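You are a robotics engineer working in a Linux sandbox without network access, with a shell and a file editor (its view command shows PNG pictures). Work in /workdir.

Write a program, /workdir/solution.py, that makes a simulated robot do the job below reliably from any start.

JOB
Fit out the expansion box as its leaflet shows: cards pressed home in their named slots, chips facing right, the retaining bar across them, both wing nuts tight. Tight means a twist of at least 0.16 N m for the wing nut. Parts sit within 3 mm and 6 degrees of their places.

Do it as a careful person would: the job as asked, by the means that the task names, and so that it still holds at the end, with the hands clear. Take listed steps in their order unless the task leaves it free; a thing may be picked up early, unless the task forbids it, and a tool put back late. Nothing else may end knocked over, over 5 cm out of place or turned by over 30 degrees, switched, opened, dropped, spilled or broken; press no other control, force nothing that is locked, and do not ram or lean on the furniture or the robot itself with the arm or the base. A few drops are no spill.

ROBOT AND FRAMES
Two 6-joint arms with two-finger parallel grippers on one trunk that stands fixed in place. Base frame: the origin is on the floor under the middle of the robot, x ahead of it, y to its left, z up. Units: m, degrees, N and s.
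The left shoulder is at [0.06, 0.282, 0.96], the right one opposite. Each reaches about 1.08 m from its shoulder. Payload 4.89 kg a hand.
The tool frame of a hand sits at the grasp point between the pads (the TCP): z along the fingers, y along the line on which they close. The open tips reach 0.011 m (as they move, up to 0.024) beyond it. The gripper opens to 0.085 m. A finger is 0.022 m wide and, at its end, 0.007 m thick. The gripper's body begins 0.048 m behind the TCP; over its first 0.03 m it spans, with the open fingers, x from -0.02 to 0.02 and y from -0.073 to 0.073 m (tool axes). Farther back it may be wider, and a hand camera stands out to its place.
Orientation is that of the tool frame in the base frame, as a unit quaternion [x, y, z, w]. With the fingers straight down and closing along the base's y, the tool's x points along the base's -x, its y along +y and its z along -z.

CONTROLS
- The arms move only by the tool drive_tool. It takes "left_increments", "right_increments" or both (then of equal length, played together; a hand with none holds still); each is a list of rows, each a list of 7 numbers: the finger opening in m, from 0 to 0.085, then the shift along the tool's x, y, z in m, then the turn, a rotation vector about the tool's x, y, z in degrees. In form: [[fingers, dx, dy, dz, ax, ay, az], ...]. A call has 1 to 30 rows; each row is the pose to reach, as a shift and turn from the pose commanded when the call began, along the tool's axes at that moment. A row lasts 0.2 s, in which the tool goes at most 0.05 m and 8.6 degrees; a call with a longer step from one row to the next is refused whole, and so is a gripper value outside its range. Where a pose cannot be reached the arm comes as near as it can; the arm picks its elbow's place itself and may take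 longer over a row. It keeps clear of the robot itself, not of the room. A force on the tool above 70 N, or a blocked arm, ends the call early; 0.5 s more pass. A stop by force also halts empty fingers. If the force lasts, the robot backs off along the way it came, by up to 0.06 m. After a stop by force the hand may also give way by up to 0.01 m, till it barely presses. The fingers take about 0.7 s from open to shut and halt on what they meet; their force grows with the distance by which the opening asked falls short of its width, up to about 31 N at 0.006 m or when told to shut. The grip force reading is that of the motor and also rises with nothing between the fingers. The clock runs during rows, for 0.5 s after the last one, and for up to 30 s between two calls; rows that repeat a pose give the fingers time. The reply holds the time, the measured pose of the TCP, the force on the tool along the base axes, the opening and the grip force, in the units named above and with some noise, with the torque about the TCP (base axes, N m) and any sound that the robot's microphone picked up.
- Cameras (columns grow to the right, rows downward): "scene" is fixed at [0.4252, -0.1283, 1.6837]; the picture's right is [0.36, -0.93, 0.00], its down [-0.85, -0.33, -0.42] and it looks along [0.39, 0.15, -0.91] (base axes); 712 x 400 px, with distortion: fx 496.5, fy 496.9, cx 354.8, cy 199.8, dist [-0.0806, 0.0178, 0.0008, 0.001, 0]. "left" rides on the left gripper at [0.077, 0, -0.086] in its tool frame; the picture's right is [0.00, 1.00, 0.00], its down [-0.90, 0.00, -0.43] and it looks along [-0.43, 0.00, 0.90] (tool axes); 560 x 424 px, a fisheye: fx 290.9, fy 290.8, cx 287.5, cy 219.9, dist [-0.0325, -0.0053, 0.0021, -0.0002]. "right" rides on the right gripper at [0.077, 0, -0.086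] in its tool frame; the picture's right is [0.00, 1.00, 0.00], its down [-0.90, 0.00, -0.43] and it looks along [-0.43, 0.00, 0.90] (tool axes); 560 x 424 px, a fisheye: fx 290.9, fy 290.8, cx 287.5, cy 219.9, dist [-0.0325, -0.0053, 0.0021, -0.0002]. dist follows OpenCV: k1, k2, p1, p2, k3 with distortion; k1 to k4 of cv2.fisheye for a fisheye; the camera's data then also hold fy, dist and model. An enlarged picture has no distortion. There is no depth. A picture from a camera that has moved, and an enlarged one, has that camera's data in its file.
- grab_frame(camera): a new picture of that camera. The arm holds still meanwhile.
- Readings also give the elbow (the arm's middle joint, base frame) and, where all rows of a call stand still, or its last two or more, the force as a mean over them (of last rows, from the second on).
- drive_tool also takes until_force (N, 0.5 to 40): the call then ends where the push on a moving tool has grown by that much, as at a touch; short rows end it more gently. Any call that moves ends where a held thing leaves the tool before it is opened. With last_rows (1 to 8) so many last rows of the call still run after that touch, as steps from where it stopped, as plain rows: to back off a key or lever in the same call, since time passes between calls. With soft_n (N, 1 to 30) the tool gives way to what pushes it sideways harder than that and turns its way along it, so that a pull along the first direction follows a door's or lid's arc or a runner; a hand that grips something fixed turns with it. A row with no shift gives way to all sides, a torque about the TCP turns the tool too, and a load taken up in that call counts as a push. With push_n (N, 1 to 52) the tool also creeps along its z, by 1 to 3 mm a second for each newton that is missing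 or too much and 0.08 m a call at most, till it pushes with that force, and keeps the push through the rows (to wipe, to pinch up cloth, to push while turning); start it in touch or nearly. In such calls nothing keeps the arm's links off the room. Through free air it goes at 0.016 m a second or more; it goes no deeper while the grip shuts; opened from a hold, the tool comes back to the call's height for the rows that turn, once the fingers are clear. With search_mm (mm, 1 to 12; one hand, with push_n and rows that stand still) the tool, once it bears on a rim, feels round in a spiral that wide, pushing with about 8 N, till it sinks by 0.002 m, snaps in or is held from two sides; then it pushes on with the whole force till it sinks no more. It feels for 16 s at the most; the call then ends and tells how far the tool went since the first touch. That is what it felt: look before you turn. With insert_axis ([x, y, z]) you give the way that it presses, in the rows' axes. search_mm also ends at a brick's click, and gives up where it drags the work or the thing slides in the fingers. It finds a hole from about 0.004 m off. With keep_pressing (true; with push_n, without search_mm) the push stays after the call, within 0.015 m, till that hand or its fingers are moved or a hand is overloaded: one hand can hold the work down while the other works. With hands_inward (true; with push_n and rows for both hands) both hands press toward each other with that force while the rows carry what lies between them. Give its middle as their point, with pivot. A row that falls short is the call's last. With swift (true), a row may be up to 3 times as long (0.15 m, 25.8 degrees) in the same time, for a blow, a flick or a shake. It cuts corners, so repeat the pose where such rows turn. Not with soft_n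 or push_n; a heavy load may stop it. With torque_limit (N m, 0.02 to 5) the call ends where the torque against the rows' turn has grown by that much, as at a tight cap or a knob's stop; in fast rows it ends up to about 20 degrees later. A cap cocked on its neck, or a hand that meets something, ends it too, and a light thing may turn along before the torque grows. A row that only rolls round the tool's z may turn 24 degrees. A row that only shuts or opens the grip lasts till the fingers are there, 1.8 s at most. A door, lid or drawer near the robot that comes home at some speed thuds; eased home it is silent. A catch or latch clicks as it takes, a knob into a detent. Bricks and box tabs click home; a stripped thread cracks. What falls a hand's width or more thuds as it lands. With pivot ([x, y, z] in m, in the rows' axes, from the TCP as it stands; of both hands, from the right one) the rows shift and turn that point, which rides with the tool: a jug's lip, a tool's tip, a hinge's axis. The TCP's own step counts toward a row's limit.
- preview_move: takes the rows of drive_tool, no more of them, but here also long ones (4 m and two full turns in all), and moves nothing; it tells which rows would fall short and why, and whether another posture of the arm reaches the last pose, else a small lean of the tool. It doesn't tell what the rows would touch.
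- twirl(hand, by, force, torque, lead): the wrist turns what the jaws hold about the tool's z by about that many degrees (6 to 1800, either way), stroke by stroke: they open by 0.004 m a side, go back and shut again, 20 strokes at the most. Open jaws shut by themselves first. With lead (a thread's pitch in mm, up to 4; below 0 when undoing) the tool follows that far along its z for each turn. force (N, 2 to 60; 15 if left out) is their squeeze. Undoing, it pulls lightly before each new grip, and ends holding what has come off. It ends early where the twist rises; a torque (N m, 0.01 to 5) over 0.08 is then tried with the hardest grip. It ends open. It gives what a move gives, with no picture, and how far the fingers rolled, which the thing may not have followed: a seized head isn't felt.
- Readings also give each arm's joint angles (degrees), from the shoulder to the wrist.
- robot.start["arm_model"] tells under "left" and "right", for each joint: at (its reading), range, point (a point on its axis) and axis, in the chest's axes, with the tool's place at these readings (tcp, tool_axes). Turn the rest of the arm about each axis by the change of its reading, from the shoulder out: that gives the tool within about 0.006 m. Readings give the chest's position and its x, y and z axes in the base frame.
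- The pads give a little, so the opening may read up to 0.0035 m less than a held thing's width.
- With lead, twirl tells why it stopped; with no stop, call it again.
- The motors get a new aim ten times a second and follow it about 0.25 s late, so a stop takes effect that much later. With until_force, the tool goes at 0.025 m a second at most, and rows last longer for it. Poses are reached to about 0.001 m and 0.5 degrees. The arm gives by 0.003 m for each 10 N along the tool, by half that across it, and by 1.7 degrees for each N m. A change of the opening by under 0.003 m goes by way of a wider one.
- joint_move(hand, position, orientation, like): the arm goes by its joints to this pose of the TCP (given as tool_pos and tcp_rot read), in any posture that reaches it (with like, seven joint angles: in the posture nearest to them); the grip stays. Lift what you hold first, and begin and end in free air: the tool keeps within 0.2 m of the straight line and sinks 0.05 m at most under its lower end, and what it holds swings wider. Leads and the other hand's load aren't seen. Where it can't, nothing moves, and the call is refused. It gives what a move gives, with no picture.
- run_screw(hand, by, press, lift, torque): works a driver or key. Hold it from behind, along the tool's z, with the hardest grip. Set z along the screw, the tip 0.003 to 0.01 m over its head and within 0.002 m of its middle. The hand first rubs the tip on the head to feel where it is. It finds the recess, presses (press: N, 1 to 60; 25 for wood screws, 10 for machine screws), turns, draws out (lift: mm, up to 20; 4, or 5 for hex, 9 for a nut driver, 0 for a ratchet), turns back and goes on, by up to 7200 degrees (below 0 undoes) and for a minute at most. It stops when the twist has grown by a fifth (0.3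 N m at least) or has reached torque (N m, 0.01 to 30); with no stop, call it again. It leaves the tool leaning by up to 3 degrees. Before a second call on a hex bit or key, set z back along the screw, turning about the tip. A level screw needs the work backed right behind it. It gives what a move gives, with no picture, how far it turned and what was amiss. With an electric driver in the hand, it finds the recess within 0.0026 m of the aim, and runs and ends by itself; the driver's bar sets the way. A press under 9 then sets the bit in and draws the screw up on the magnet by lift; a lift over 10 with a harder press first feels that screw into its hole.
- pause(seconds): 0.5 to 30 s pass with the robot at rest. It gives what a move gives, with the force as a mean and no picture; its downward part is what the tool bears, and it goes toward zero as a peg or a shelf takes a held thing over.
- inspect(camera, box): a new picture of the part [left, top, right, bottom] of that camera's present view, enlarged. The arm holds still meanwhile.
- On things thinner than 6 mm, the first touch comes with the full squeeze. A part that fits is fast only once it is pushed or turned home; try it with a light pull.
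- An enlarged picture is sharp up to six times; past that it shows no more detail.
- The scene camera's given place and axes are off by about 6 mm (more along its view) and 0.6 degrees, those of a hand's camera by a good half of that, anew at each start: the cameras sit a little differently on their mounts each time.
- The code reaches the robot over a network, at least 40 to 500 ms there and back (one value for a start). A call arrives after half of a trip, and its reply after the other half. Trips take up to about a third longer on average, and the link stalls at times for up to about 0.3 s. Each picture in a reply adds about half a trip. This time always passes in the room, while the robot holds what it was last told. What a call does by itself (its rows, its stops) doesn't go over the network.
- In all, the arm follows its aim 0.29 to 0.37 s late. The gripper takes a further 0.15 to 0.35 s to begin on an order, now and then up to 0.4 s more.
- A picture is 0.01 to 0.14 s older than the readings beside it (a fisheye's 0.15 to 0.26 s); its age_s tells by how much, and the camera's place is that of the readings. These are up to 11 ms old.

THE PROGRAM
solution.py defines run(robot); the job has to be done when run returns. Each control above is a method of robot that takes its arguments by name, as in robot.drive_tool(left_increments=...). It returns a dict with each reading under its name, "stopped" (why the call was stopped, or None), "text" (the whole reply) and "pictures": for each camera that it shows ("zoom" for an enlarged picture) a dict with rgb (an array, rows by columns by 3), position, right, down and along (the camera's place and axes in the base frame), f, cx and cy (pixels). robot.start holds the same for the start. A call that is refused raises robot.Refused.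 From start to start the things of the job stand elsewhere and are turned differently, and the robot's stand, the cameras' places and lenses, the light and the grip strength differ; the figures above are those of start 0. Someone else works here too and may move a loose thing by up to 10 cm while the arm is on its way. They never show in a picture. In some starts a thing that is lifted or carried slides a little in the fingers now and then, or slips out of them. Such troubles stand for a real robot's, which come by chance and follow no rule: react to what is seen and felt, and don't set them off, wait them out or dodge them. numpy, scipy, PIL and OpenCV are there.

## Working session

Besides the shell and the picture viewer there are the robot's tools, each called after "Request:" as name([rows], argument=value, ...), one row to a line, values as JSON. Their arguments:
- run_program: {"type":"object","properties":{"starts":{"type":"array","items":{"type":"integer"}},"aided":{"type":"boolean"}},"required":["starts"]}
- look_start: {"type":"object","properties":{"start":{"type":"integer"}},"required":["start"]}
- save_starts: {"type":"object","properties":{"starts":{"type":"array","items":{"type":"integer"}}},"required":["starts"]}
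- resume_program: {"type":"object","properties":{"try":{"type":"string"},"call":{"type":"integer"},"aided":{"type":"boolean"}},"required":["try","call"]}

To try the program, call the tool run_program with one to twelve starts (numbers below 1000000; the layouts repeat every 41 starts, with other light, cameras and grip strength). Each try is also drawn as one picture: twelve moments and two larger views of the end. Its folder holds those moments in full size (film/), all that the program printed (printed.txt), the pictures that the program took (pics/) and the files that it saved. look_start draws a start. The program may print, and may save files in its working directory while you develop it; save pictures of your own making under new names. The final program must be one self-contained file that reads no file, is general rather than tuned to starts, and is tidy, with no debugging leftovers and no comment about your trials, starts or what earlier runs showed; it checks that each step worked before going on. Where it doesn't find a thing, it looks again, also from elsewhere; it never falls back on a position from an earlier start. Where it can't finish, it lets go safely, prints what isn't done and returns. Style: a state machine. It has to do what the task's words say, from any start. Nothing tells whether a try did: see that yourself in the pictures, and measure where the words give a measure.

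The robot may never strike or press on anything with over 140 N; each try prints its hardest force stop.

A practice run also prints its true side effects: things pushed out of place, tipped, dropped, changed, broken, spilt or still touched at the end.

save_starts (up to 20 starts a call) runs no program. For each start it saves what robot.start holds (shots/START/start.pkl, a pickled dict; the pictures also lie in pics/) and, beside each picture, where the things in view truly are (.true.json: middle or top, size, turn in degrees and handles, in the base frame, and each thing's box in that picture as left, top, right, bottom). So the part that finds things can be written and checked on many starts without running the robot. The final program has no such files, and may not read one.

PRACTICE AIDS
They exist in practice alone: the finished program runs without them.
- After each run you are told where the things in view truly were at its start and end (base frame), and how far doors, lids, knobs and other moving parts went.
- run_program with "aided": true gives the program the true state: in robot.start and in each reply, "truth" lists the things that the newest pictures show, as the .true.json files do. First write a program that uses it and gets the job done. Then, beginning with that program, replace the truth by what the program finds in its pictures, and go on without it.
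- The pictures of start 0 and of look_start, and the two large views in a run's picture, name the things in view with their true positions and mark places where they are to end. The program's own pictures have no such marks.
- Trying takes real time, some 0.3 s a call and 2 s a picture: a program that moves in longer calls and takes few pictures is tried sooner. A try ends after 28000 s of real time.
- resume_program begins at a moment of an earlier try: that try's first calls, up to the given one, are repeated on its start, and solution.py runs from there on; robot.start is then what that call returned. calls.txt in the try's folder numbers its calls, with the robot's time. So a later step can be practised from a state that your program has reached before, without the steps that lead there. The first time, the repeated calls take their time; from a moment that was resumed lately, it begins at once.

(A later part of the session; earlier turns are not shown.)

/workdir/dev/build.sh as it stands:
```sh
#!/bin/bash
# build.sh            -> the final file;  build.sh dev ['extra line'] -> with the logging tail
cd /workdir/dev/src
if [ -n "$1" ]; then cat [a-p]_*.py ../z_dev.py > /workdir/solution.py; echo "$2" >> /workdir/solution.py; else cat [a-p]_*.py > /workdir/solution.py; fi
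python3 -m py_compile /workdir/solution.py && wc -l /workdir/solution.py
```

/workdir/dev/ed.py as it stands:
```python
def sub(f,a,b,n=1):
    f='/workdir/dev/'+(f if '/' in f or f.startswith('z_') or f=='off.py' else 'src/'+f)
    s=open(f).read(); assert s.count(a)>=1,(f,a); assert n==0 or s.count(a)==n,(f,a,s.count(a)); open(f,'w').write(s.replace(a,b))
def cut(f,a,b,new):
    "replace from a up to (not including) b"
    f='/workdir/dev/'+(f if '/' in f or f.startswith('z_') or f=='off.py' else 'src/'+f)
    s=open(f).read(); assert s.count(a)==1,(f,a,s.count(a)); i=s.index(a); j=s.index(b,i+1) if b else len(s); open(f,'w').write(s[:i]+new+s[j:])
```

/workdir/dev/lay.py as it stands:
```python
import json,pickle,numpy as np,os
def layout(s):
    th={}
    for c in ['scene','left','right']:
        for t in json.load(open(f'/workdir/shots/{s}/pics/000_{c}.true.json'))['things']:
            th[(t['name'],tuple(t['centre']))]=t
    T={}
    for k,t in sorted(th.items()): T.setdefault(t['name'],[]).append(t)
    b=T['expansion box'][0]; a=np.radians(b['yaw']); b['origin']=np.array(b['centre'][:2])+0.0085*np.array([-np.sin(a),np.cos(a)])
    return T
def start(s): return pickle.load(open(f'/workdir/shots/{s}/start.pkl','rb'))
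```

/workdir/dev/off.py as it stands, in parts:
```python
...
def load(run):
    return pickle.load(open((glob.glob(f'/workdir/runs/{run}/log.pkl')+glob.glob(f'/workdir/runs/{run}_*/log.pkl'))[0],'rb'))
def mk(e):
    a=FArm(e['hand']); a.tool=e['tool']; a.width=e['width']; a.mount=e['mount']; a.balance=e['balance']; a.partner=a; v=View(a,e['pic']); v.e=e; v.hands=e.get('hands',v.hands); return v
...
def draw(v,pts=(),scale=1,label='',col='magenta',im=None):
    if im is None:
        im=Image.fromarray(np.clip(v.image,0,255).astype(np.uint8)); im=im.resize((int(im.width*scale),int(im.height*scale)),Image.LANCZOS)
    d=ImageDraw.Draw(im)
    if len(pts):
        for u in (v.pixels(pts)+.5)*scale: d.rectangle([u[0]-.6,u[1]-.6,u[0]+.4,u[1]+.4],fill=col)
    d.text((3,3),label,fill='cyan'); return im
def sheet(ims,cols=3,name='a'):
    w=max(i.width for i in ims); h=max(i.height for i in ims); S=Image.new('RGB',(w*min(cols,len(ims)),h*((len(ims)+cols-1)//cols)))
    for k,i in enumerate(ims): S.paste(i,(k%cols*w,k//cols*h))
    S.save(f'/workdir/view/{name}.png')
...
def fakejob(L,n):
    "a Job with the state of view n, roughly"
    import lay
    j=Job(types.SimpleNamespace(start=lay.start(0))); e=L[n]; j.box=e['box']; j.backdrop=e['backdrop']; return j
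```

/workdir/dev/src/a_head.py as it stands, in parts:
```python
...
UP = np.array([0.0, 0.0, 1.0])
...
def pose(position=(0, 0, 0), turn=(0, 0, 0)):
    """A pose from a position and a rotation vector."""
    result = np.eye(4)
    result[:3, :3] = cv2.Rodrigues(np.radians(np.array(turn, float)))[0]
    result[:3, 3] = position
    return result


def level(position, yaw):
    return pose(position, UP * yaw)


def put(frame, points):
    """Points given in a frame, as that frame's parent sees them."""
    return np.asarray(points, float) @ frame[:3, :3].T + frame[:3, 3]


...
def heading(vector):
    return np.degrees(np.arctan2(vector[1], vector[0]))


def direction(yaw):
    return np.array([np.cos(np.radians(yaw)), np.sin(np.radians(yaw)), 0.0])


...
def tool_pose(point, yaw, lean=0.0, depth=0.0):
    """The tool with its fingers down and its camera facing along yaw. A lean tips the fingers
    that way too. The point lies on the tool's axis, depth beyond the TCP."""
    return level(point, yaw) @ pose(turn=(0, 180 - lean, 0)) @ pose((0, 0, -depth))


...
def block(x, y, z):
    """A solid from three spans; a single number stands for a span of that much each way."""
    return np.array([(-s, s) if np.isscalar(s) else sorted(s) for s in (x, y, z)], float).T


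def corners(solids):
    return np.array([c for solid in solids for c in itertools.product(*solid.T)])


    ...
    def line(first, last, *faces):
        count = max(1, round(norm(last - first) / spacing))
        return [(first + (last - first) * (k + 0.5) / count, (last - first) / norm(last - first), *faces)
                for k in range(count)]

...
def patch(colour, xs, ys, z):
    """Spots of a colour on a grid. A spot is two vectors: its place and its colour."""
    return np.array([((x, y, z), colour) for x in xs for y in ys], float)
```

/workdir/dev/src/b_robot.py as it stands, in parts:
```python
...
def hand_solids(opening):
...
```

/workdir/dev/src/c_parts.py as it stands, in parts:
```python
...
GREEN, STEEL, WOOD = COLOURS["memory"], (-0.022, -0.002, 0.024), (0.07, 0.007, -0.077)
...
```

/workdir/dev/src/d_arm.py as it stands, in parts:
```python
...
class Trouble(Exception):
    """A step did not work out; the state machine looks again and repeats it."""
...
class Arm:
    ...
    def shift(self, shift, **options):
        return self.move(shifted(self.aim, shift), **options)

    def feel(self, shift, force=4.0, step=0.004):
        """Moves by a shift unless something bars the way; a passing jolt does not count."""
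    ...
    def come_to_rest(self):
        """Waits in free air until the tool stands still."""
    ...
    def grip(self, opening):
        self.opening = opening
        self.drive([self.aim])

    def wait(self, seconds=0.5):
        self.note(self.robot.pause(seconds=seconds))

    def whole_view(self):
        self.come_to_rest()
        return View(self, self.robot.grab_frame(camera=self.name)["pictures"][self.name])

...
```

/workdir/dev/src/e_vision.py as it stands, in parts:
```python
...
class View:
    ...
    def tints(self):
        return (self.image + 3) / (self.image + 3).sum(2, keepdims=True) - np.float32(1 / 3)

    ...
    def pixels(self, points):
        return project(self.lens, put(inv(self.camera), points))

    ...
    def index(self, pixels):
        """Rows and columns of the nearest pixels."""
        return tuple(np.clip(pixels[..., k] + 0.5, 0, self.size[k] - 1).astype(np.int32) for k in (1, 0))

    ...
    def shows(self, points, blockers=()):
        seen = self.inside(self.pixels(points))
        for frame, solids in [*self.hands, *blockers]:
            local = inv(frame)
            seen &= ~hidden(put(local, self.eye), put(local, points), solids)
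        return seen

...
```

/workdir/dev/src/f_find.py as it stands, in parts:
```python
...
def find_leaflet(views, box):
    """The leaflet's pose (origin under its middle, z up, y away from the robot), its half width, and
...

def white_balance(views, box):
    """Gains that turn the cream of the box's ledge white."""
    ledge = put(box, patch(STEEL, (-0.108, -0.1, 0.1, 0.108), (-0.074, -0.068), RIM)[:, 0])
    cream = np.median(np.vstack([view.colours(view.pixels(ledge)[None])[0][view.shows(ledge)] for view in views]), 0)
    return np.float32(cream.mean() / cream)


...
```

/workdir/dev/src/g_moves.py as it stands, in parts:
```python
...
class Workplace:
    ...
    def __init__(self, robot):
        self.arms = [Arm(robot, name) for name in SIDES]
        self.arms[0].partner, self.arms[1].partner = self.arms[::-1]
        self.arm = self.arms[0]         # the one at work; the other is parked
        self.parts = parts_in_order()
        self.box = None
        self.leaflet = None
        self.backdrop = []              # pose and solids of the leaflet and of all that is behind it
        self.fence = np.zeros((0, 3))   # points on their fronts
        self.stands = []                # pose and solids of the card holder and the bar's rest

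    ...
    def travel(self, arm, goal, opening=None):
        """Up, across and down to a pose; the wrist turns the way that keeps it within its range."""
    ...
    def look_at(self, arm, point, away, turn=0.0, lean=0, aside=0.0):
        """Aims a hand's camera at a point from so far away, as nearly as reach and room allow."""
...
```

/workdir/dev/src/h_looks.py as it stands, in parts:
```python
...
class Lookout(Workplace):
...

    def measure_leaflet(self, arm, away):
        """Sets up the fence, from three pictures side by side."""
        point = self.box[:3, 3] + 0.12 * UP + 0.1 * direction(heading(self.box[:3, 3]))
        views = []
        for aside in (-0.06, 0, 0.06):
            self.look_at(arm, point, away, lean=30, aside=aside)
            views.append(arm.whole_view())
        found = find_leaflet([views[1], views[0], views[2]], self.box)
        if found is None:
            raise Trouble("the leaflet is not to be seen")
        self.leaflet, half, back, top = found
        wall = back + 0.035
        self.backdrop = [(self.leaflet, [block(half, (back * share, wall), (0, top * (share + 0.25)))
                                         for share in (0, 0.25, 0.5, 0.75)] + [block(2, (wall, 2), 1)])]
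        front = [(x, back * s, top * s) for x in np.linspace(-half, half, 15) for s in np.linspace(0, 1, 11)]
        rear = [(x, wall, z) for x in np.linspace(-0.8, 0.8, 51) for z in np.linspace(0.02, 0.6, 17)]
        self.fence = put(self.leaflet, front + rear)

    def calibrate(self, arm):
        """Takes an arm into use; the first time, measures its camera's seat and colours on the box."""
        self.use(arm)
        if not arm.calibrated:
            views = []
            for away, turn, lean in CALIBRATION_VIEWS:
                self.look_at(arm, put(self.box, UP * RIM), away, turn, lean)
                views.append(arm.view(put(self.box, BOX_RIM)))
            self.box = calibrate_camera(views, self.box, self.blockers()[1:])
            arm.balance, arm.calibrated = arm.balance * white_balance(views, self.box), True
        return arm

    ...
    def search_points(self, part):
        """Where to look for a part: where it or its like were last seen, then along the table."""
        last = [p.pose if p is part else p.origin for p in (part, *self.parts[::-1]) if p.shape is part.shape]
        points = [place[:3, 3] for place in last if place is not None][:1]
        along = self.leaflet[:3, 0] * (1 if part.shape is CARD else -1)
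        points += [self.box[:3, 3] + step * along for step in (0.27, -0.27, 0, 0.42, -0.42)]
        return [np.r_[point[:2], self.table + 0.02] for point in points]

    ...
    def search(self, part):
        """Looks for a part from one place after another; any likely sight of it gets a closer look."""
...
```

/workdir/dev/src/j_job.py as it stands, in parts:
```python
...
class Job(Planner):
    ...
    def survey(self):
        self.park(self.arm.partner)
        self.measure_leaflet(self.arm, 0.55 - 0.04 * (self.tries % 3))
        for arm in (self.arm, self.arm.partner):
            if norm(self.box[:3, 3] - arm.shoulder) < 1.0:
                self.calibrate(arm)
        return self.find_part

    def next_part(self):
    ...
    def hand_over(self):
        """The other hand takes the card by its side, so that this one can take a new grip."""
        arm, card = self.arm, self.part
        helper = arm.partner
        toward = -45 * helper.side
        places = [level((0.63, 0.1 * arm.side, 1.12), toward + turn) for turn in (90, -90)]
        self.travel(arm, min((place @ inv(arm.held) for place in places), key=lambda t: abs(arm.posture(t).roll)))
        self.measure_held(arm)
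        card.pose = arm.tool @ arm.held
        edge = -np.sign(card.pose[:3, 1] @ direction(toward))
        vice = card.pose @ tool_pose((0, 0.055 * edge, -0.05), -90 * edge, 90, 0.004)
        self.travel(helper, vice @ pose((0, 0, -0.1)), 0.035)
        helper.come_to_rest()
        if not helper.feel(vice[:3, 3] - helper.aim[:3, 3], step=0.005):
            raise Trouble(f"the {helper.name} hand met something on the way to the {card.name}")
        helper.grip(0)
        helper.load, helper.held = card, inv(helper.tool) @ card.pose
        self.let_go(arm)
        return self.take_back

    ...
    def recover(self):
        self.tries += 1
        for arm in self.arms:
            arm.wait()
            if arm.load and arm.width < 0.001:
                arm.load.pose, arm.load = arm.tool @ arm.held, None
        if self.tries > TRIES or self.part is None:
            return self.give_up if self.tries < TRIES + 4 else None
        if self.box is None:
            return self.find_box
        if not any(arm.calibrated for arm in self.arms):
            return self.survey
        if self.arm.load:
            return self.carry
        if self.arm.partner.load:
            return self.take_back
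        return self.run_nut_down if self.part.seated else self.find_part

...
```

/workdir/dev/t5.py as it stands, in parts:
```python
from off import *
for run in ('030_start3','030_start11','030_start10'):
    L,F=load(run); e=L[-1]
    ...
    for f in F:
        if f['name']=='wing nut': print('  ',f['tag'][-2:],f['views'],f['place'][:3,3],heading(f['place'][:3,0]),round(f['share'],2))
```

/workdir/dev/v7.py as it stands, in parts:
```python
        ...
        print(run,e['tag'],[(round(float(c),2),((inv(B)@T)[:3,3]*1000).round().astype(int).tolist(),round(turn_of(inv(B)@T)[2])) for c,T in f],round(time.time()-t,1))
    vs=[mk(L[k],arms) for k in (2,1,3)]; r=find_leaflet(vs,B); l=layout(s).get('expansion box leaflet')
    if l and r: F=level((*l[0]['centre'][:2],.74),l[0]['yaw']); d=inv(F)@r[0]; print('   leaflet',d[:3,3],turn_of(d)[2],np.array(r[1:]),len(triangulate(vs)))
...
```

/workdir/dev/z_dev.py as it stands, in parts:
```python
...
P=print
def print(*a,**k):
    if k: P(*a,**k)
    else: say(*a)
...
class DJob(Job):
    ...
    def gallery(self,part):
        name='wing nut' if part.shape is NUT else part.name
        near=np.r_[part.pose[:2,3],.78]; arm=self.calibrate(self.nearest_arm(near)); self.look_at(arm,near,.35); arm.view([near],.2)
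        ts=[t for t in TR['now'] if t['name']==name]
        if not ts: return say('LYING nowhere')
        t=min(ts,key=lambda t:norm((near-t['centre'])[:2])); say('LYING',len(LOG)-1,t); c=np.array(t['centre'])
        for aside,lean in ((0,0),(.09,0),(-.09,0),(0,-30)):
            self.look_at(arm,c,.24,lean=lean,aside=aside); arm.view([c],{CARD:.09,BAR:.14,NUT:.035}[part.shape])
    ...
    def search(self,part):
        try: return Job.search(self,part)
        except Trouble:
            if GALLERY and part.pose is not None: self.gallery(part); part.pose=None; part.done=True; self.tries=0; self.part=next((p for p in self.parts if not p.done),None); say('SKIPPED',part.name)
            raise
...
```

View /workdir/runs/030_start3/film.png

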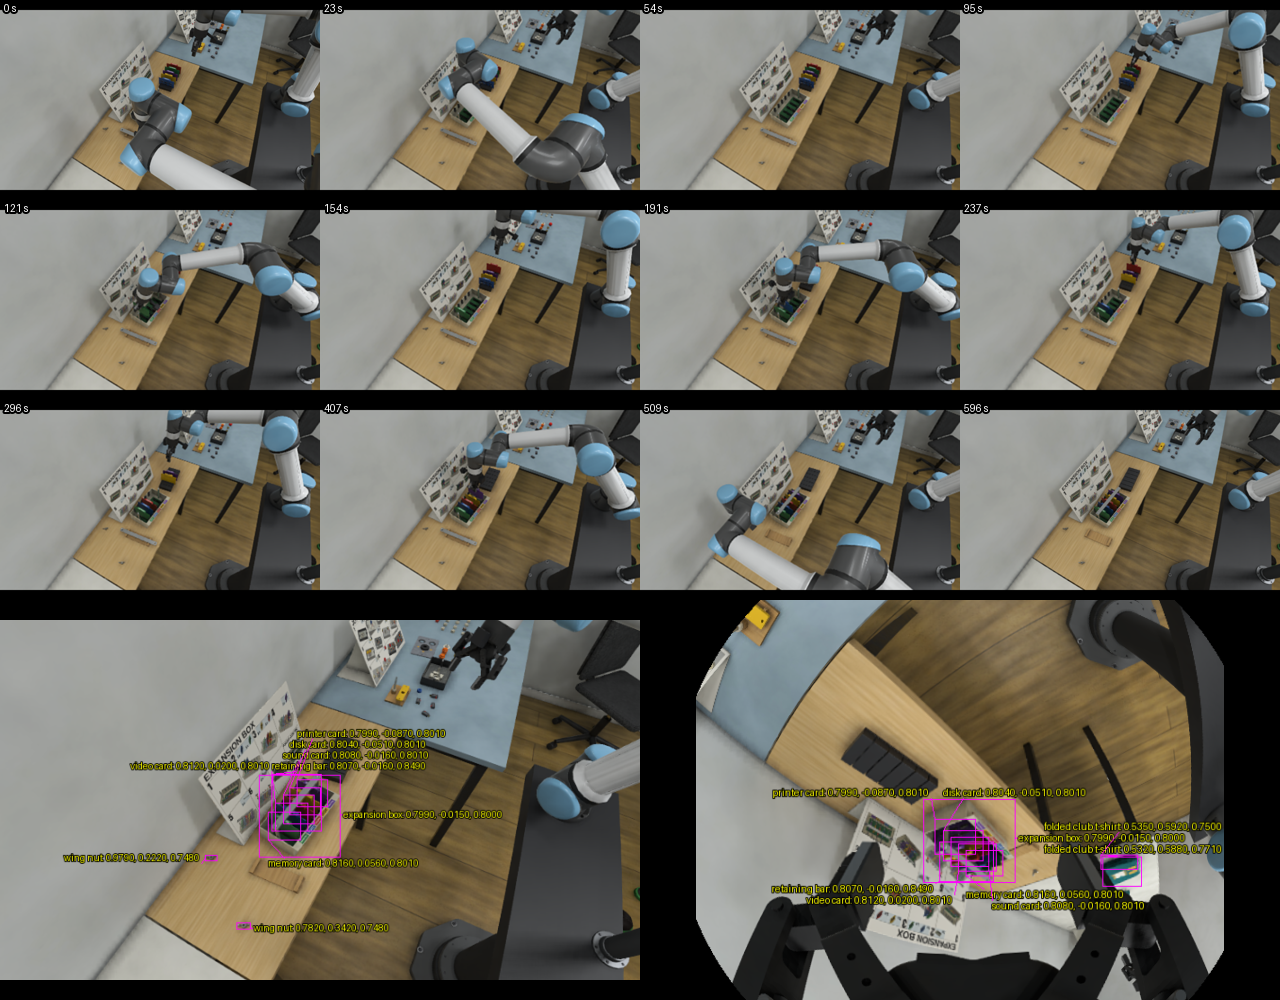

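```bash
cd /workdir/dev && cat > t6.py <<'E'
from off import *
import lay
ims=[]
for run in ('030_start3','030_start11','030_start10','030_start14','030_start13','030_start15'):
    L,F=load(run)
    for n,e in enumerate(L):
        if 'search' in e['tag'] and 'nut' in e['part'] and e['tag'][-3]=='search' or n==4:
            v=mk(e); lf=L[-1]['backdrop'][0][0]; wall=L[-1]['backdrop'][0][1][-1][0,1]
            pts=put(lf,[(x,wall+d,0.003) for x in np.linspace(-.7,.7,141) for d in (0,.02,.04)])
            ims.append(draw(v,pts,.75,f'{run} v{n}'))
            if n>4: break
sheet(ims,4)
for s in range(41):
    try: T=lay.layout(s)
    except Exception as ex: continue
    a=T.get('expansion box leaflet',[None])[0]; ms=T.get('microswitch',[])
    if a is None: print(s,'no leaflet'); continue
    d=direction(round((a['yaw']+90)/45)*45)
    print(s,a['yaw'],round(np.array(a['centre'])@d,3),[round((np.array(n['centre'])-a['centre'])@d,3) for n in T.get('wing nut',[])],[round(n['yaw']-a['yaw']) %180 for n in T.get('wing nut',[])],[round(np.array(n['centre'])@d,3) for n in T.get('wing nut',[])],[round(np.array(n['centre'])@d,3) for n in ms][:3])
E
python3 t6.py
```

```text
0 no leaflet
1 no leaflet
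2 -90.0 0.931 [np.float64(-0.155), np.float64(-0.111)] [55, 59] [np.float64(0.776), np.float64(0.82)] [np.float64(0.533)]
3 -90.0 0.968 [np.float64(-0.186), np.float64(0.011)] [122, 125] [np.float64(0.782), np.float64(0.979)] [np.float64(0.583)]
4 no leaflet
5 -89.0 0.94 [np.float64(-0.241), np.float64(-0.152)] [124, 89] [np.float64(0.699), np.float64(0.788)] []
6 no leaflet
7 -93.0 0.903 [np.float64(-0.221), np.float64(-0.17)] [94, 62] [np.float64(0.682), np.float64(0.733)] [np.float64(0.533)]
8 no leaflet
9 -93.0 0.984 [np.float64(-0.117), np.float64(-0.042)] [112, 158] [np.float64(0.867), np.float64(0.942)] [np.float64(0.583)]
10 no leaflet
11 no leaflet
12 -89.0 1.041 [np.float64(-0.204), np.float64(-0.152)] [24, 147] [np.float64(0.837), np.float64(0.889)] []
13 -47.0 0.887 [np.float64(-0.209), np.float64(-0.154)] [179, 56] [np.float64(0.677), np.float64(0.733)] [np.float64(0.483), np.float64(0.474), np.float64(0.535)]
14 -92.0 0.918 [np.float64(-0.218), np.float64(0.023)] [48, 61] [np.float64(0.7), np.float64(0.941)] [np.float64(0.533)]
15 no leaflet
16 no leaflet
17 no leaflet
18 -90.0 0.94 [np.float64(-0.202), np.float64(-0.077)] [178, 11] [np.float64(0.738), np.float64(0.863)] [np.float64(0.533)]
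19 no leaflet
20 -93.0 0.877 [np.float64(-0.177), np.float64(-0.024)] [90, 72] [np.float64(0.7), np.float64(0.853)] []
21 -89.0 0.938 [np.float64(-0.299), np.float64(-0.147)] [33, 10] [np.float64(0.639), np.float64(0.791)] [np.float64(0.533)]
22 -48.0 0.882 [np.float64(-0.192), np.float64(-0.067)] [86, 18] [np.float64(0.69), np.float64(0.815)] [np.float64(0.483)]
23 no leaflet
24 no leaflet
25 no leaflet
26 -93.0 0.892 [np.float64(-0.228), np.float64(-0.142)] [90, 117] [np.float64(0.664), np.float64(0.75)] [np.float64(0.533)]
27 no leaflet
28 -134.0 0.887 [np.float64(-0.284), np.float64(-0.119)] [49, 44] [np.float64(0.604), np.float64(0.769)] []
29 -89.0 0.936 [np.float64(-0.241), np.float64(-0.154)] [31, 27] [np.float64(0.695), np.float64(0.782)] []
30 no leaflet
31 -91.0 1.008 [np.float64(-0.184), np.float64(-0.144)] [105, 96] [np.float64(0.824), np.float64(0.864)] [np.float64(0.624), np.float64(0.633), np.float64(0.685)]
32 no leaflet
33 no leaflet
34 no leaflet
35 no leaflet
36 no leaflet
37 -89.0 0.984 [np.float64(-0.214), np.float64(-0.027)] [79, 86] [np.float64(0.77), np.float64(0.957)] [np.float64(0.583)]
38 no leaflet
39 no leaflet
```

View /workdir/view/a.png

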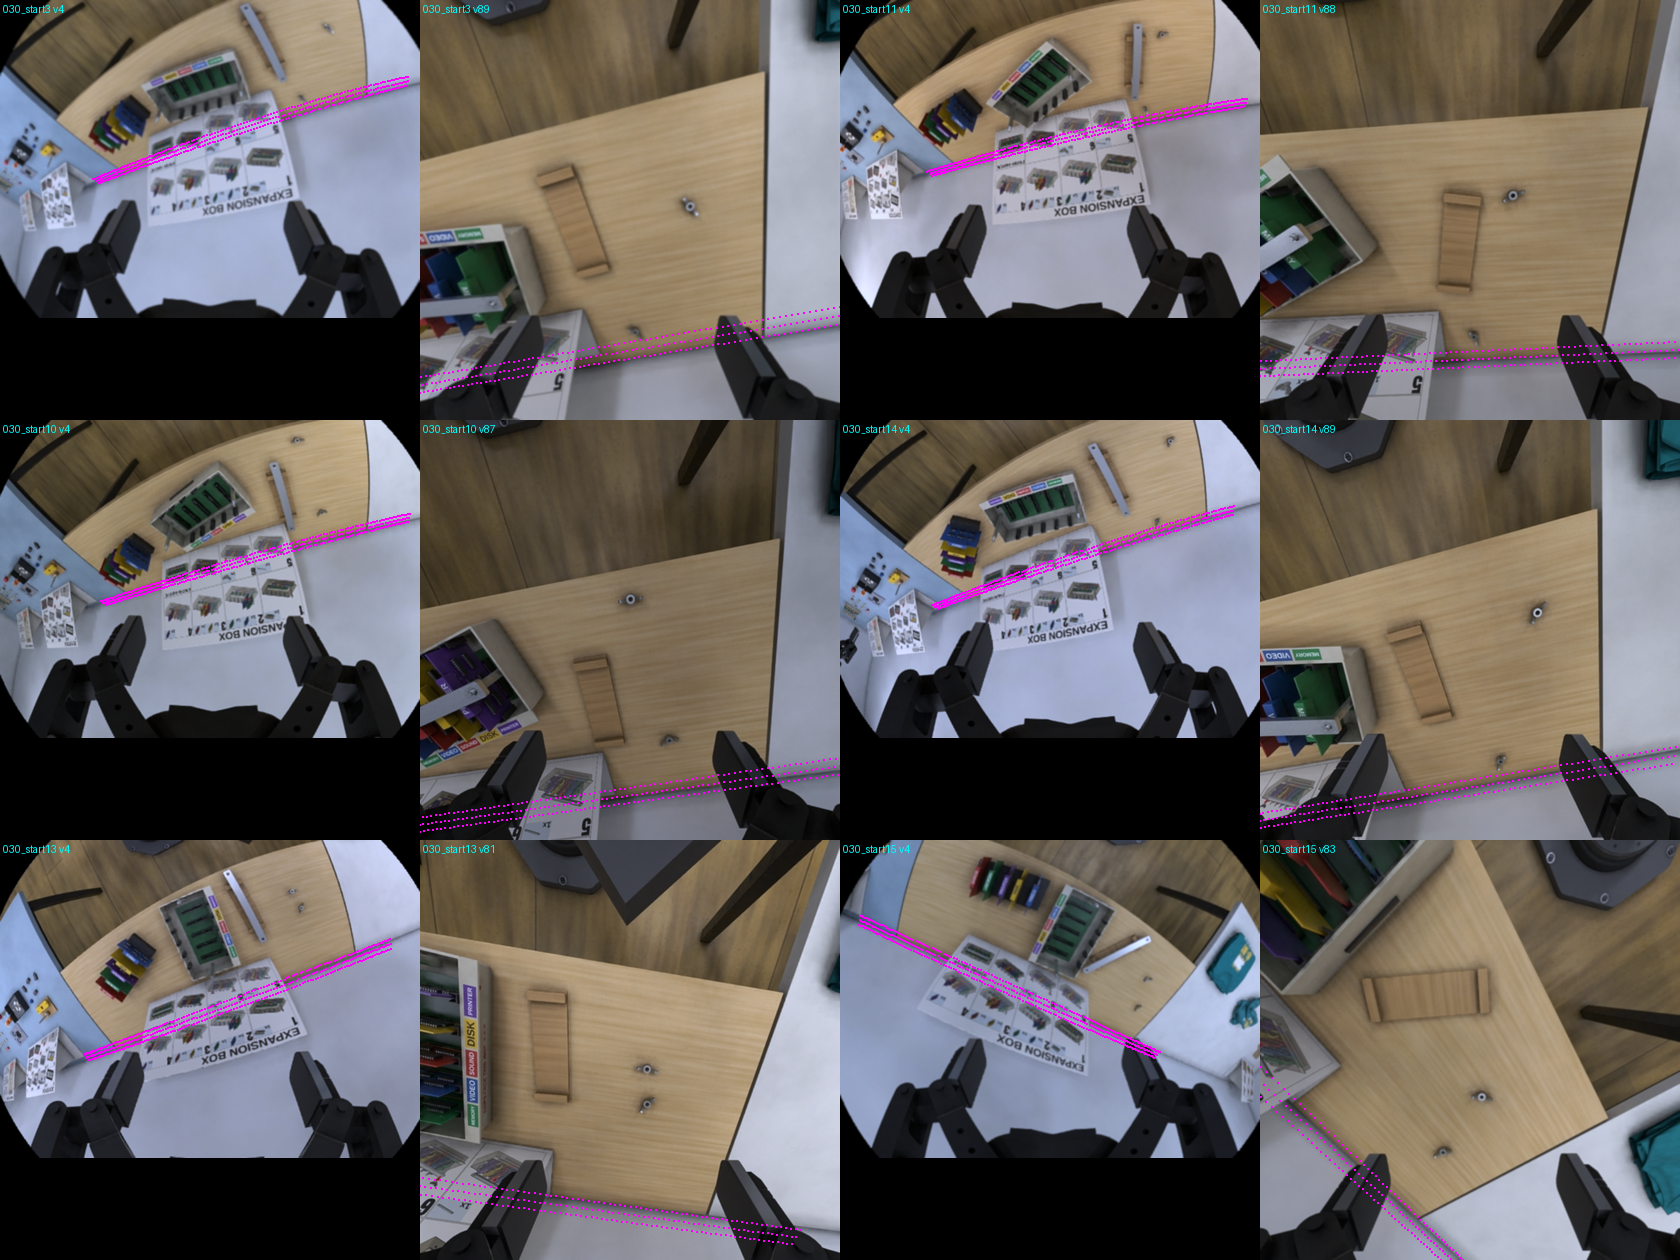

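```bash
cd /workdir/dev && ./build.sh dev "$(cat <<'E'
def probe(self):
    arm=self.calibrate(self.arms[0]); lf=self.leaflet; wall=self.backdrop[0][1][-1][0,1]
    self.look_at(arm,put(lf,(-.33,0,0)),.35); arm.whole_view()
    for x in (-.3,-.45):
        p=put(lf,(x,wall-.05,.1)); t=tool_pose(p,heading(lf[:3,1]),50,.024)
        self.travel(arm,t,0.0); arm.come_to_rest()
        free=arm.feel(lf[:3,1]*.13,force=4,step=.003); arm.wait()
        c=put(arm.tool,corners(hand_solids(0)[4::3])); c=c[np.argmax(c@lf[:3,1])]
        P('free' if free else 'touch',c.round(4).tolist(),'behind guess',round(put(inv(lf),c)[1]-wall,4),arm.force.round(1).tolist())
        arm.shift(-lf[:3,1]*.1)
DJob.find_part=probe
E
)"
```

```text
1690 /workdir/solution.py
```

Request:
run_program(starts=[3,14,13,15], aided=true)

```text
start 3: the program ran to its end; ended at 125 s after 70 calls; force stops 0; side effects: none; picture: runs/031_start3/film.png
truly, at the start (base frame, m): expansion box middle [0.799, -0.015, 0.8], turned -97.0 degrees; retaining bar middle [0.776, 0.179, 0.759], turned 4.0 degrees; memory card middle [0.801, -0.34, 0.788], turned -86.0 degrees; video card middle [0.793, -0.23, 0.788], turned 94.0 degrees; sound card middle [0.803, -0.376, 0.788], turned -86.0 degrees; disk card middle [0.795, -0.268, 0.788], turned -86.0 degrees; printer card middle [0.798, -0.302, 0.788], turned 94.0 degrees; wing nut middle [0.782, 0.342, 0.748], turned 32.0 degrees; wing nut middle [0.979, 0.222, 0.748], turned 35.0 degrees; bar rest middle [0.776, 0.179, 0.747], turned -86.0 degrees; card holder middle [0.798, -0.303, 0.752], turned -86.0 degrees; expansion box leaflet middle [0.968, -0.065, 0.889], turned -90.0 degrees; microswitch middle [0.583, -0.69, 0.745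], turned 70.0 degrees
truly, at the end (base frame, m): expansion box middle [0.799, -0.015, 0.8], turned -97.0 degrees; retaining bar middle [0.776, 0.179, 0.759], turned 4.0 degrees; memory card middle [0.801, -0.34, 0.788], turned -86.0 degrees; video card middle [0.793, -0.23, 0.788], turned 94.0 degrees; sound card middle [0.803, -0.376, 0.788], turned -86.0 degrees; disk card middle [0.795, -0.268, 0.788], turned -86.0 degrees; printer card middle [0.798, -0.302, 0.788], turned 94.0 degrees; wing nut middle [0.782, 0.342, 0.748], turned 32.0 degrees; wing nut middle [0.979, 0.222, 0.748], turned 35.0 degrees; bar rest middle [0.776, 0.179, 0.747], turned -86.0 degrees; folded club t-shirt middle [0.532, 0.588, 0.771], turned -89.0 degrees
touch [1.0498, 0.231, 0.8475] behind guess 0.0398 [-0.4, -0.2, -0.2]
touch [1.0502, 0.3941, 0.8463] behind guess 0.0392 [-0.5, -0.1, -0.2]
0 troubles; left: ['memory card', 'video card', 'sound card', 'disk card', 'printer card', 'retaining bar', 'left wing nut', 'right wing nut'] [125.0, 70] 19 views 94s real

start 14: the program ran to its end; ended at 132 s after 71 calls; force stops 0; side effects: none; picture: runs/031_start14/film.png
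truly, at the start (base frame, m): expansion box middle [0.72, -0.013, 0.8], turned -101.0 degrees; retaining bar middle [0.755, 0.182, 0.759], turned 2.0 degrees; memory card middle [0.748, -0.325, 0.788], turned -52.0 degrees; video card middle [0.68, -0.238, 0.788], turned 128.0 degrees; sound card middle [0.77, -0.353, 0.788], turned -52.0 degrees; disk card middle [0.703, -0.268, 0.788], turned -52.0 degrees; printer card middle [0.724, -0.295, 0.788], turned 128.0 degrees; wing nut middle [0.7, 0.361, 0.748], turned 136.0 degrees; wing nut middle [0.941, 0.268, 0.748], turned -31.0 degrees; card holder middle [0.725, -0.296, 0.752], turned -52.0 degrees; bar rest middle [0.755, 0.182, 0.747], turned -88.0 degrees; expansion box leaflet middle [0.918, -0.132, 0.889], turned -92.0 degrees; microswitch middle [0.533, -0.69, 0.745], turned 70.0 degrees; stick shaft middle [0.699, -0.755, 0.788], turned -90.0 degrees; gate plate middle [0.659, -0.755, 0.761], turned -90.0 degrees
truly, at the end (base frame, m): expansion box middle [0.72, -0.013, 0.8], turned -101.0 degrees; retaining bar middle [0.755, 0.182, 0.759], turned 2.0 degrees; memory card middle [0.748, -0.325, 0.788], turned -52.0 degrees; video card middle [0.68, -0.238, 0.788], turned 128.0 degrees; sound card middle [0.77, -0.353, 0.788], turned -52.0 degrees; disk card middle [0.703, -0.268, 0.788], turned -52.0 degrees; printer card middle [0.724, -0.295, 0.788], turned 128.0 degrees; wing nut middle [0.7, 0.361, 0.748], turned 136.0 degrees; wing nut middle [0.941, 0.268, 0.748], turned -31.0 degrees; bar rest middle [0.755, 0.182, 0.747], turned -88.0 degrees; card holder middle [0.725, -0.296, 0.752], turned -52.0 degrees
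touch [1.0002, 0.176, 0.8489] behind guess 0.0228 [-0.4, 0.0, 0.1]
touch [0.9998, 0.3128, 0.8474] behind guess 0.0183 [0.1, -0.1, 0.2]
0 troubles; left: ['memory card', 'video card', 'sound card', 'disk card', 'printer card', 'retaining bar', 'left wing nut', 'right wing nut'] [131.5, 71] 19 views 93s real

start 13: the program ran to its end; ended at 87 s after 50 calls; force stops 0; side effects: none; picture: runs/031_start13/film.png
truly, at the start (base frame, m): expansion box middle [0.453, 0.52, 0.8], turned -139.0 degrees; retaining bar middle [0.342, 0.609, 0.759], turned 49.0 degrees; memory card middle [0.661, 0.313, 0.788], turned -23.0 degrees; video card middle [0.559, 0.356, 0.788], turned 157.0 degrees; sound card middle [0.694, 0.3, 0.788], turned -23.0 degrees; disk card middle [0.595, 0.341, 0.788], turned -23.0 degrees; printer card middle [0.626, 0.328, 0.788], turned 157.0 degrees; wing nut middle [0.245, 0.713, 0.748], turned 132.0 degrees; wing nut middle [0.277, 0.759, 0.748], turned -171.0 degrees; bar rest middle [0.342, 0.609, 0.747], turned -41.0 degrees; expansion box leaflet middle [0.638, 0.616, 0.889], turned -47.0 degrees; microswitch middle [0.794, -0.111, 0.745], turned 115.0 degrees; card holder middle [0.627, 0.328, 0.752], turned -23.0 degrees; microswitch middle [0.836, -0.166, 0.745], turned -120.0 degrees; microswitch middle [0.874, -0.117, 0.745], turned 55.0 degrees
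truly, at the end (base frame, m): expansion box middle [0.453, 0.52, 0.8], turned -139.0 degrees; retaining bar middle [0.342, 0.609, 0.759], turned 49.0 degrees; memory card middle [0.661, 0.313, 0.788], turned -23.0 degrees; video card middle [0.559, 0.356, 0.788], turned 157.0 degrees; sound card middle [0.694, 0.3, 0.788], turned -23.0 degrees; disk card middle [0.595, 0.341, 0.788], turned -23.0 degrees; printer card middle [0.626, 0.328, 0.788], turned 157.0 degrees; wing nut middle [0.245, 0.713, 0.748], turned 132.0 degrees; wing nut middle [0.277, 0.759, 0.748], turned -171.0 degrees; bar rest middle [0.342, 0.609, 0.747], turned -41.0 degrees
touch [0.4654, 0.8782, 0.8537] behind guess 0.0075 [-0.2, -0.4, -0.2]
touch [0.3588, 0.985, 0.8524] behind guess 0.0045 [-0.6, -0.2, -0.1]
0 troubles; left: ['memory card', 'video card', 'sound card', 'disk card', 'printer card', 'retaining bar', 'left wing nut', 'right wing nut'] [87.4, 50] 13 views 67s real

start 15: the program ran to its end; ended at 245 s after 152 calls; force stops 0; side effects: none; picture: runs/031_start15/film.png
truly, at the start (base frame, m): expansion box middle [0.476, -0.495, 0.8], turned -42.0 degrees; retaining bar middle [0.582, -0.377, 0.759], turned -75.0 degrees; memory card middle [0.273, -0.639, 0.788], turned -130.0 degrees; video card middle [0.345, -0.555, 0.788], turned 50.0 degrees; sound card middle [0.25, -0.667, 0.788], turned -130.0 degrees; disk card middle [0.32, -0.584, 0.788], turned -130.0 degrees; printer card middle [0.298, -0.61, 0.788], turned 50.0 degrees; wing nut middle [0.703, -0.282, 0.748], turned -88.0 degrees; wing nut middle [0.812, -0.325, 0.748], turned 119.0 degrees; stick shaft middle [-0.075, -0.993, 0.788], turned -135.0 degrees; gate plate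 middle [-0.103, -0.964, 0.761], turned -135.0 degrees; parts rest middle [-0.091, -0.977, 0.749], turned -135.0 degrees; card holder middle [0.297, -0.611, 0.752], turned -130.0 degrees; folded club t-shirt middle [0.721, 0.11, 0.771], turned -134.0 degrees
truly, at the end (base frame, m): expansion box middle [0.476, -0.495, 0.8], turned -42.0 degrees; retaining bar middle [0.582, -0.377, 0.759], turned -75.0 degrees; memory card middle [0.273, -0.639, 0.788], turned -130.0 degrees; video card middle [0.345, -0.555, 0.788], turned 50.0 degrees; sound card middle [0.25, -0.667, 0.788], turned -130.0 degrees; disk card middle [0.32, -0.584, 0.788], turned -130.0 degrees; printer card middle [0.298, -0.61, 0.788], turned 50.0 degrees; wing nut middle [0.703, -0.282, 0.748], turned -88.0 degrees; wing nut middle [0.812, -0.325, 0.748], turned 119.0 degrees; card holder middle [0.297, -0.611, 0.752], turned -130.0 degrees
13 troubles; left: ['memory card', 'video card', 'sound card', 'disk card', 'printer card', 'retaining bar', 'left wing nut', 'right wing nut'] [244.7, 152] 38 views 159s real
```

```bash
cd /workdir/dev && cat >> src/f_find.py <<'E'
E
python3 - <<'E'
from ed import *
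sub('f_find.py','def white_balance(','''def find_back_edge(views, leaflet, blockers):
    """The middle of the table's back edge, as a pose with y away from the robot; None if it is not seen."""
    xs, ys = np.arange(-0.6, 0.6, 0.01), np.arange(0.02, 0.2, 0.002)
    grid, marks = put(leaflet, patch(WOOD, xs, ys, 0)[:, 0]), []
    for view in views:
        warmth = view.tints[view.index(view.pixels(grid))] @ (1, 0, -1)
        for x, row in zip(xs, np.where(view.shows(grid, blockers), warmth, np.nan).reshape(len(xs), -1)):
            fall = np.nan_to_num(np.convolve(row, np.repeat((-1, 1), 8) / 8, "valid"))
            marks += [(x, ys[fall.argmax() + 8])] * int(fall.max() > 0.08)
    if len(marks) < 30:
        return None
    x, y = np.transpose(marks)
    slope, offset = max(itertools.product(np.linspace(-0.1, 0.1, 41), ys),
                        key=lambda line: np.exp(-((y - line[0] * x - line[1]) / 0.004) ** 2).sum())
    return leaflet @ level((0, offset, 0), np.degrees(slope))


def white_balance(''')
E
cat > t6.py <<'E'
from off import *
import lay
for s in (2,3,4,7,8,10,11,13,14,15,22,31):
    L,F=load(f'030_start{s}'); es=[e for e in L if 'measure_leaflet' in e['tag']][:3]
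    bd=L[-1]['backdrop']; lf=bd[0][0]; out=[]
    d=direction(round(heading(lf[:3,1])/45)*45)
    for cal in (0,1):
        vs=[mk(e) for e in es]; l2=lf.copy()
        if cal:
            l2[2,3]=.74
            for v in vs: v.arm.mount=[e['mount'] for e in L if e['hand']==v.arm.name][-1]
        t=time.time(); E=find_back_edge(vs,l2,[(lf,bd[0][1][:4])])
        out+=[None if E is None else (round(E[:3,3]@d,4),round((heading(E[:3,1])+22.5)%45-22.5,1))]
    print(s,*[tuple(map(float,o)) if o else None for o in out],round(time.time()-t,2),'old',round(put(lf,(0,bd[0][1][-1][0,1],0))@d,3))
E
python3 t6.py
```

```text
2 (0.991, 0.2) (0.997, -0.1) 0.23 old 0.971
3 (1.0459, -0.3) (1.0459, -0.3) 0.32 old 1.006
4 (0.9991, 0.2) (0.9971, -0.1) 0.32 old 0.979
7 (1.0072, -0.2) (0.9972, 0.1) 0.27 old 0.953
8 (0.996, 0.0) (0.998, 0.0) 0.23 old 0.958
10 (1.1021, -0.2) (1.0961, -0.2) 0.31 old 1.077
11 (1.0571, -0.1) (1.0471, 0.2) 0.32 old 1.027
13 (0.9536, 0.0) (0.9476, 0.0) 0.27 old 0.935
14 (1.0089, 0.1) (0.9969, -0.2) 0.24 old 0.967
15 (0.9489, 0.2) (0.9469, 0.2) 0.3 old 0.936
22 (0.9481, -0.3) (0.9481, 0.3) 0.3 old 0.927
31 (1.0995, -0.1) (1.0975, 0.1) 0.23 old 1.054
```

```bash
cd /workdir/dev && python3 - <<'E'
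from ed import *
cut('h_looks.py','    def measure_leaflet(','    def calibrate(','''    def leaflet_views(self, arm, away):
        """Three pictures side by side of what is behind the box, the middle one first."""
        point = self.box[:3, 3] + 0.12 * UP + 0.1 * direction(heading(self.box[:3, 3]))
        views = []
        for aside in (-0.06, 0, 0.06):
            self.look_at(arm, point, away, lean=30, aside=aside)
            views.append(arm.whole_view())
        return [views[1], views[0], views[2]]

    def fence_off(self, views):
        """Measures the leaflet and the wall, which is taken to begin at the table's back edge."""
        found = find_leaflet(views, self.box)
        if found is None:
            raise Trouble("the leaflet is not to be seen")
        leaflet, half, back, top = found
        steps = [block(half, (back * share, back + 0.035), (0, top * (share + 0.25))) for share in (0, 0.25, 0.5, 0.75)]
        self.wall = find_back_edge(views, leaflet, [(leaflet, steps)])
        if self.wall is None:
            self.wall = leaflet @ pose((0, back + 0.035, 0))
        self.backdrop = [(leaflet, steps), (self.wall, [block(2, (0, 2), 1)])]
        front = [(x, back * s, top * s) for x in np.linspace(-half, half, 15) for s in np.linspace(0, 1, 11)]
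        rear = [(x, 0, z) for x in np.linspace(-0.8, 0.8, 65) for z in np.linspace(0.01, 0.6, 24)]
        self.fence = np.vstack([put(leaflet, front), put(self.wall, rear)])

''')
sub('h_looks.py','along = self.leaflet[:3, 0]','along = self.wall[:3, 0]')
sub('g_moves.py','        self.leaflet = None\n','        self.wall = None                # origin on the table\'s back edge, x to the right along it\n')
sub('g_moves.py','of the leaflet and of all that is behind it','of the leaflet and the wall')
sub('j_job.py','''        self.measure_leaflet(self.arm, 0.55 - 0.04 * (self.tries % 3))
''','''        views = self.leaflet_views(self.arm, 0.55 - 0.04 * (self.tries % 3))
        self.fence_off(views)
''')
sub('j_job.py','''                self.calibrate(arm)
        return self.find_part''','''                self.calibrate(arm)
        self.fence_off(views)
        return self.find_part''')
E
cat > gal.py <<'E'
from off import *
import re,ast
def galleries(pat='0[23]*'):
    out=[]
    for d in sorted(glob.glob(f'/workdir/runs/{pat}/dev.txt')):
        for l in open(d):
            m=re.search(r'LYING (\d+) (\{.*\})',l)
            if m: out.append((d.split('/')[-2],int(m[1]),ast.literal_eval(m[2])))
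    return out
if __name__=='__main__':
    ims=[]
    G=galleries(sys.argv[1])
    for run,n,t in G:
        L,F=load(run); print(run,n,t)
        for k in (1,2): ims.append(draw(mk(L[n+k]),(),.5,f"{run} v{n+k} {t['name']} {t['tilt']}"))
    sheet(ims,6)
E
python3 gal.py '0[23]*'
```

```text
029_start10 31 {'name': 'memory card', 'centre': [0.869, -0.148, 0.783], 'size': [0.012, 0.11, 0.086], 'yaw': 4.0, 'tilt': 180, 'foot_top_z': [0.74, 0.826]}
029_start11 72 {'name': 'printer card', 'centre': [0.828, 0.016, 0.809], 'size': [0.012, 0.11, 0.086], 'yaw': -45.0, 'tilt': 31, 'foot_top_z': [0.744, 0.874]}
029_start13 29 {'name': 'memory card', 'centre': [0.737, 0.409, 0.776], 'size': [0.012, 0.11, 0.086], 'yaw': -114.0, 'tilt': 137, 'foot_top_z': [0.74, 0.811]}
029_start13 61 {'name': 'sound card', 'centre': [0.582, 0.45, 0.755], 'size': [0.012, 0.11, 0.086], 'yaw': -135.0, 'tilt': 90, 'foot_top_z': [0.736, 0.774]}
029_start15 26 {'name': 'memory card', 'centre': [0.198, -0.595, 0.79], 'size': [0.012, 0.11, 0.086], 'yaw': 33.0, 'tilt': 146, 'foot_top_z': [0.727, 0.854]}
029_start2 29 {'name': 'memory card', 'centre': [0.777, 0.0, 0.814], 'size': [0.012, 0.11, 0.086], 'yaw': -85.0, 'tilt': 27, 'foot_top_z': [0.751, 0.878]}
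029_start3 33 {'name': 'memory card', 'centre': [0.887, -0.3, 0.744], 'size': [0.012, 0.11, 0.086], 'yaw': 4.0, 'tilt': 86, 'foot_top_z': [0.735, 0.753]}
029_start7 33 {'name': 'memory card', 'centre': [0.807, -0.068, 0.787], 'size': [0.012, 0.11, 0.086], 'yaw': 95.0, 'tilt': 110, 'foot_top_z': [0.734, 0.84]}
029_start8 28 {'name': 'memory card', 'centre': [0.753, -0.05, 0.806], 'size': [0.012, 0.11, 0.086], 'yaw': -77.0, 'tilt': 41, 'foot_top_z': [0.745, 0.867]}
030_start10 90 {'name': 'wing nut', 'centre': [0.949, 0.322, 0.746], 'size': [0.033, 0.013, 0.017], 'yaw': -79.0, 'tilt': 122, 'foot_top_z': [0.736, 0.756]}
030_start22 53 {'name': 'disk card', 'centre': [0.524, 0.462, 0.802], 'size': [0.012, 0.11, 0.086], 'yaw': -51.0, 'tilt': 0, 'foot_top_z': [0.759, 0.845]}
030_start22 61 {'name': 'printer card', 'centre': [0.546, 0.435, 0.814], 'size': [0.012, 0.11, 0.086], 'yaw': -50.0, 'tilt': 28, 'foot_top_z': [0.75, 0.877]}
```

View /workdir/view/a.png

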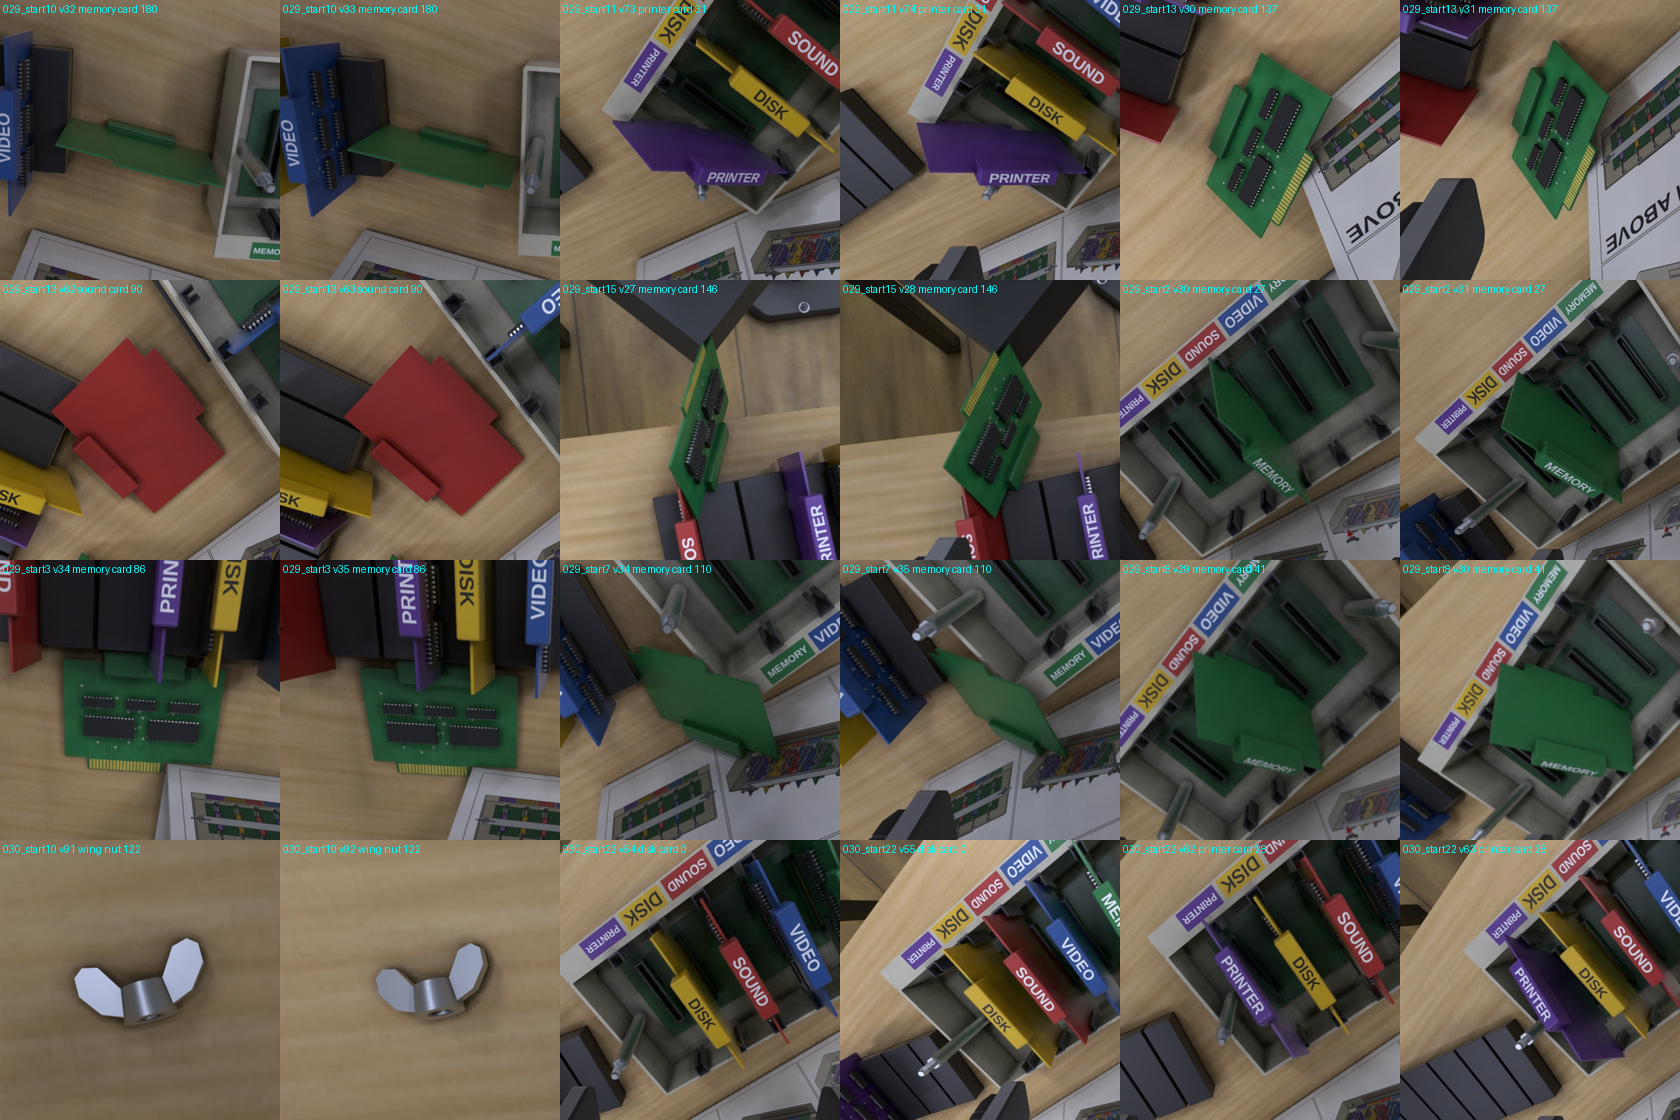

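```bash
cd /workdir/dev && python3 - <<'E'
from off import *
for r in ('030_start31','030_start11'):
    L,F=load(r)
    print([(round(e['hands'][1][1][4][0,1]*2,4),round(e['width'],4)) for e in L if 'take_back' in e['tag']])
from ed import *
sub('j_job.py','''                arm.load.pose, arm.load = arm.tool @ arm.held, None
''','''                arm.load.pose, arm.load = arm.tool @ arm.held, None
                arm.grip(0.02)
''')
sub('z_dev.py',"self.gallery(part); part.pose=None;","self.gallery(part); part.pose=None;")
E
./build.sh dev 'GALLERY=True; TRIES=6; NOTURN=True; DROP=lambda p: p.shape is not CARD'
```

```text
[(np.float64(0.0055), 0.0215), (np.float64(0.0057), 0.0224)]
[(np.float64(0.0055), 0.0217)]
1706 /workdir/solution.py
```

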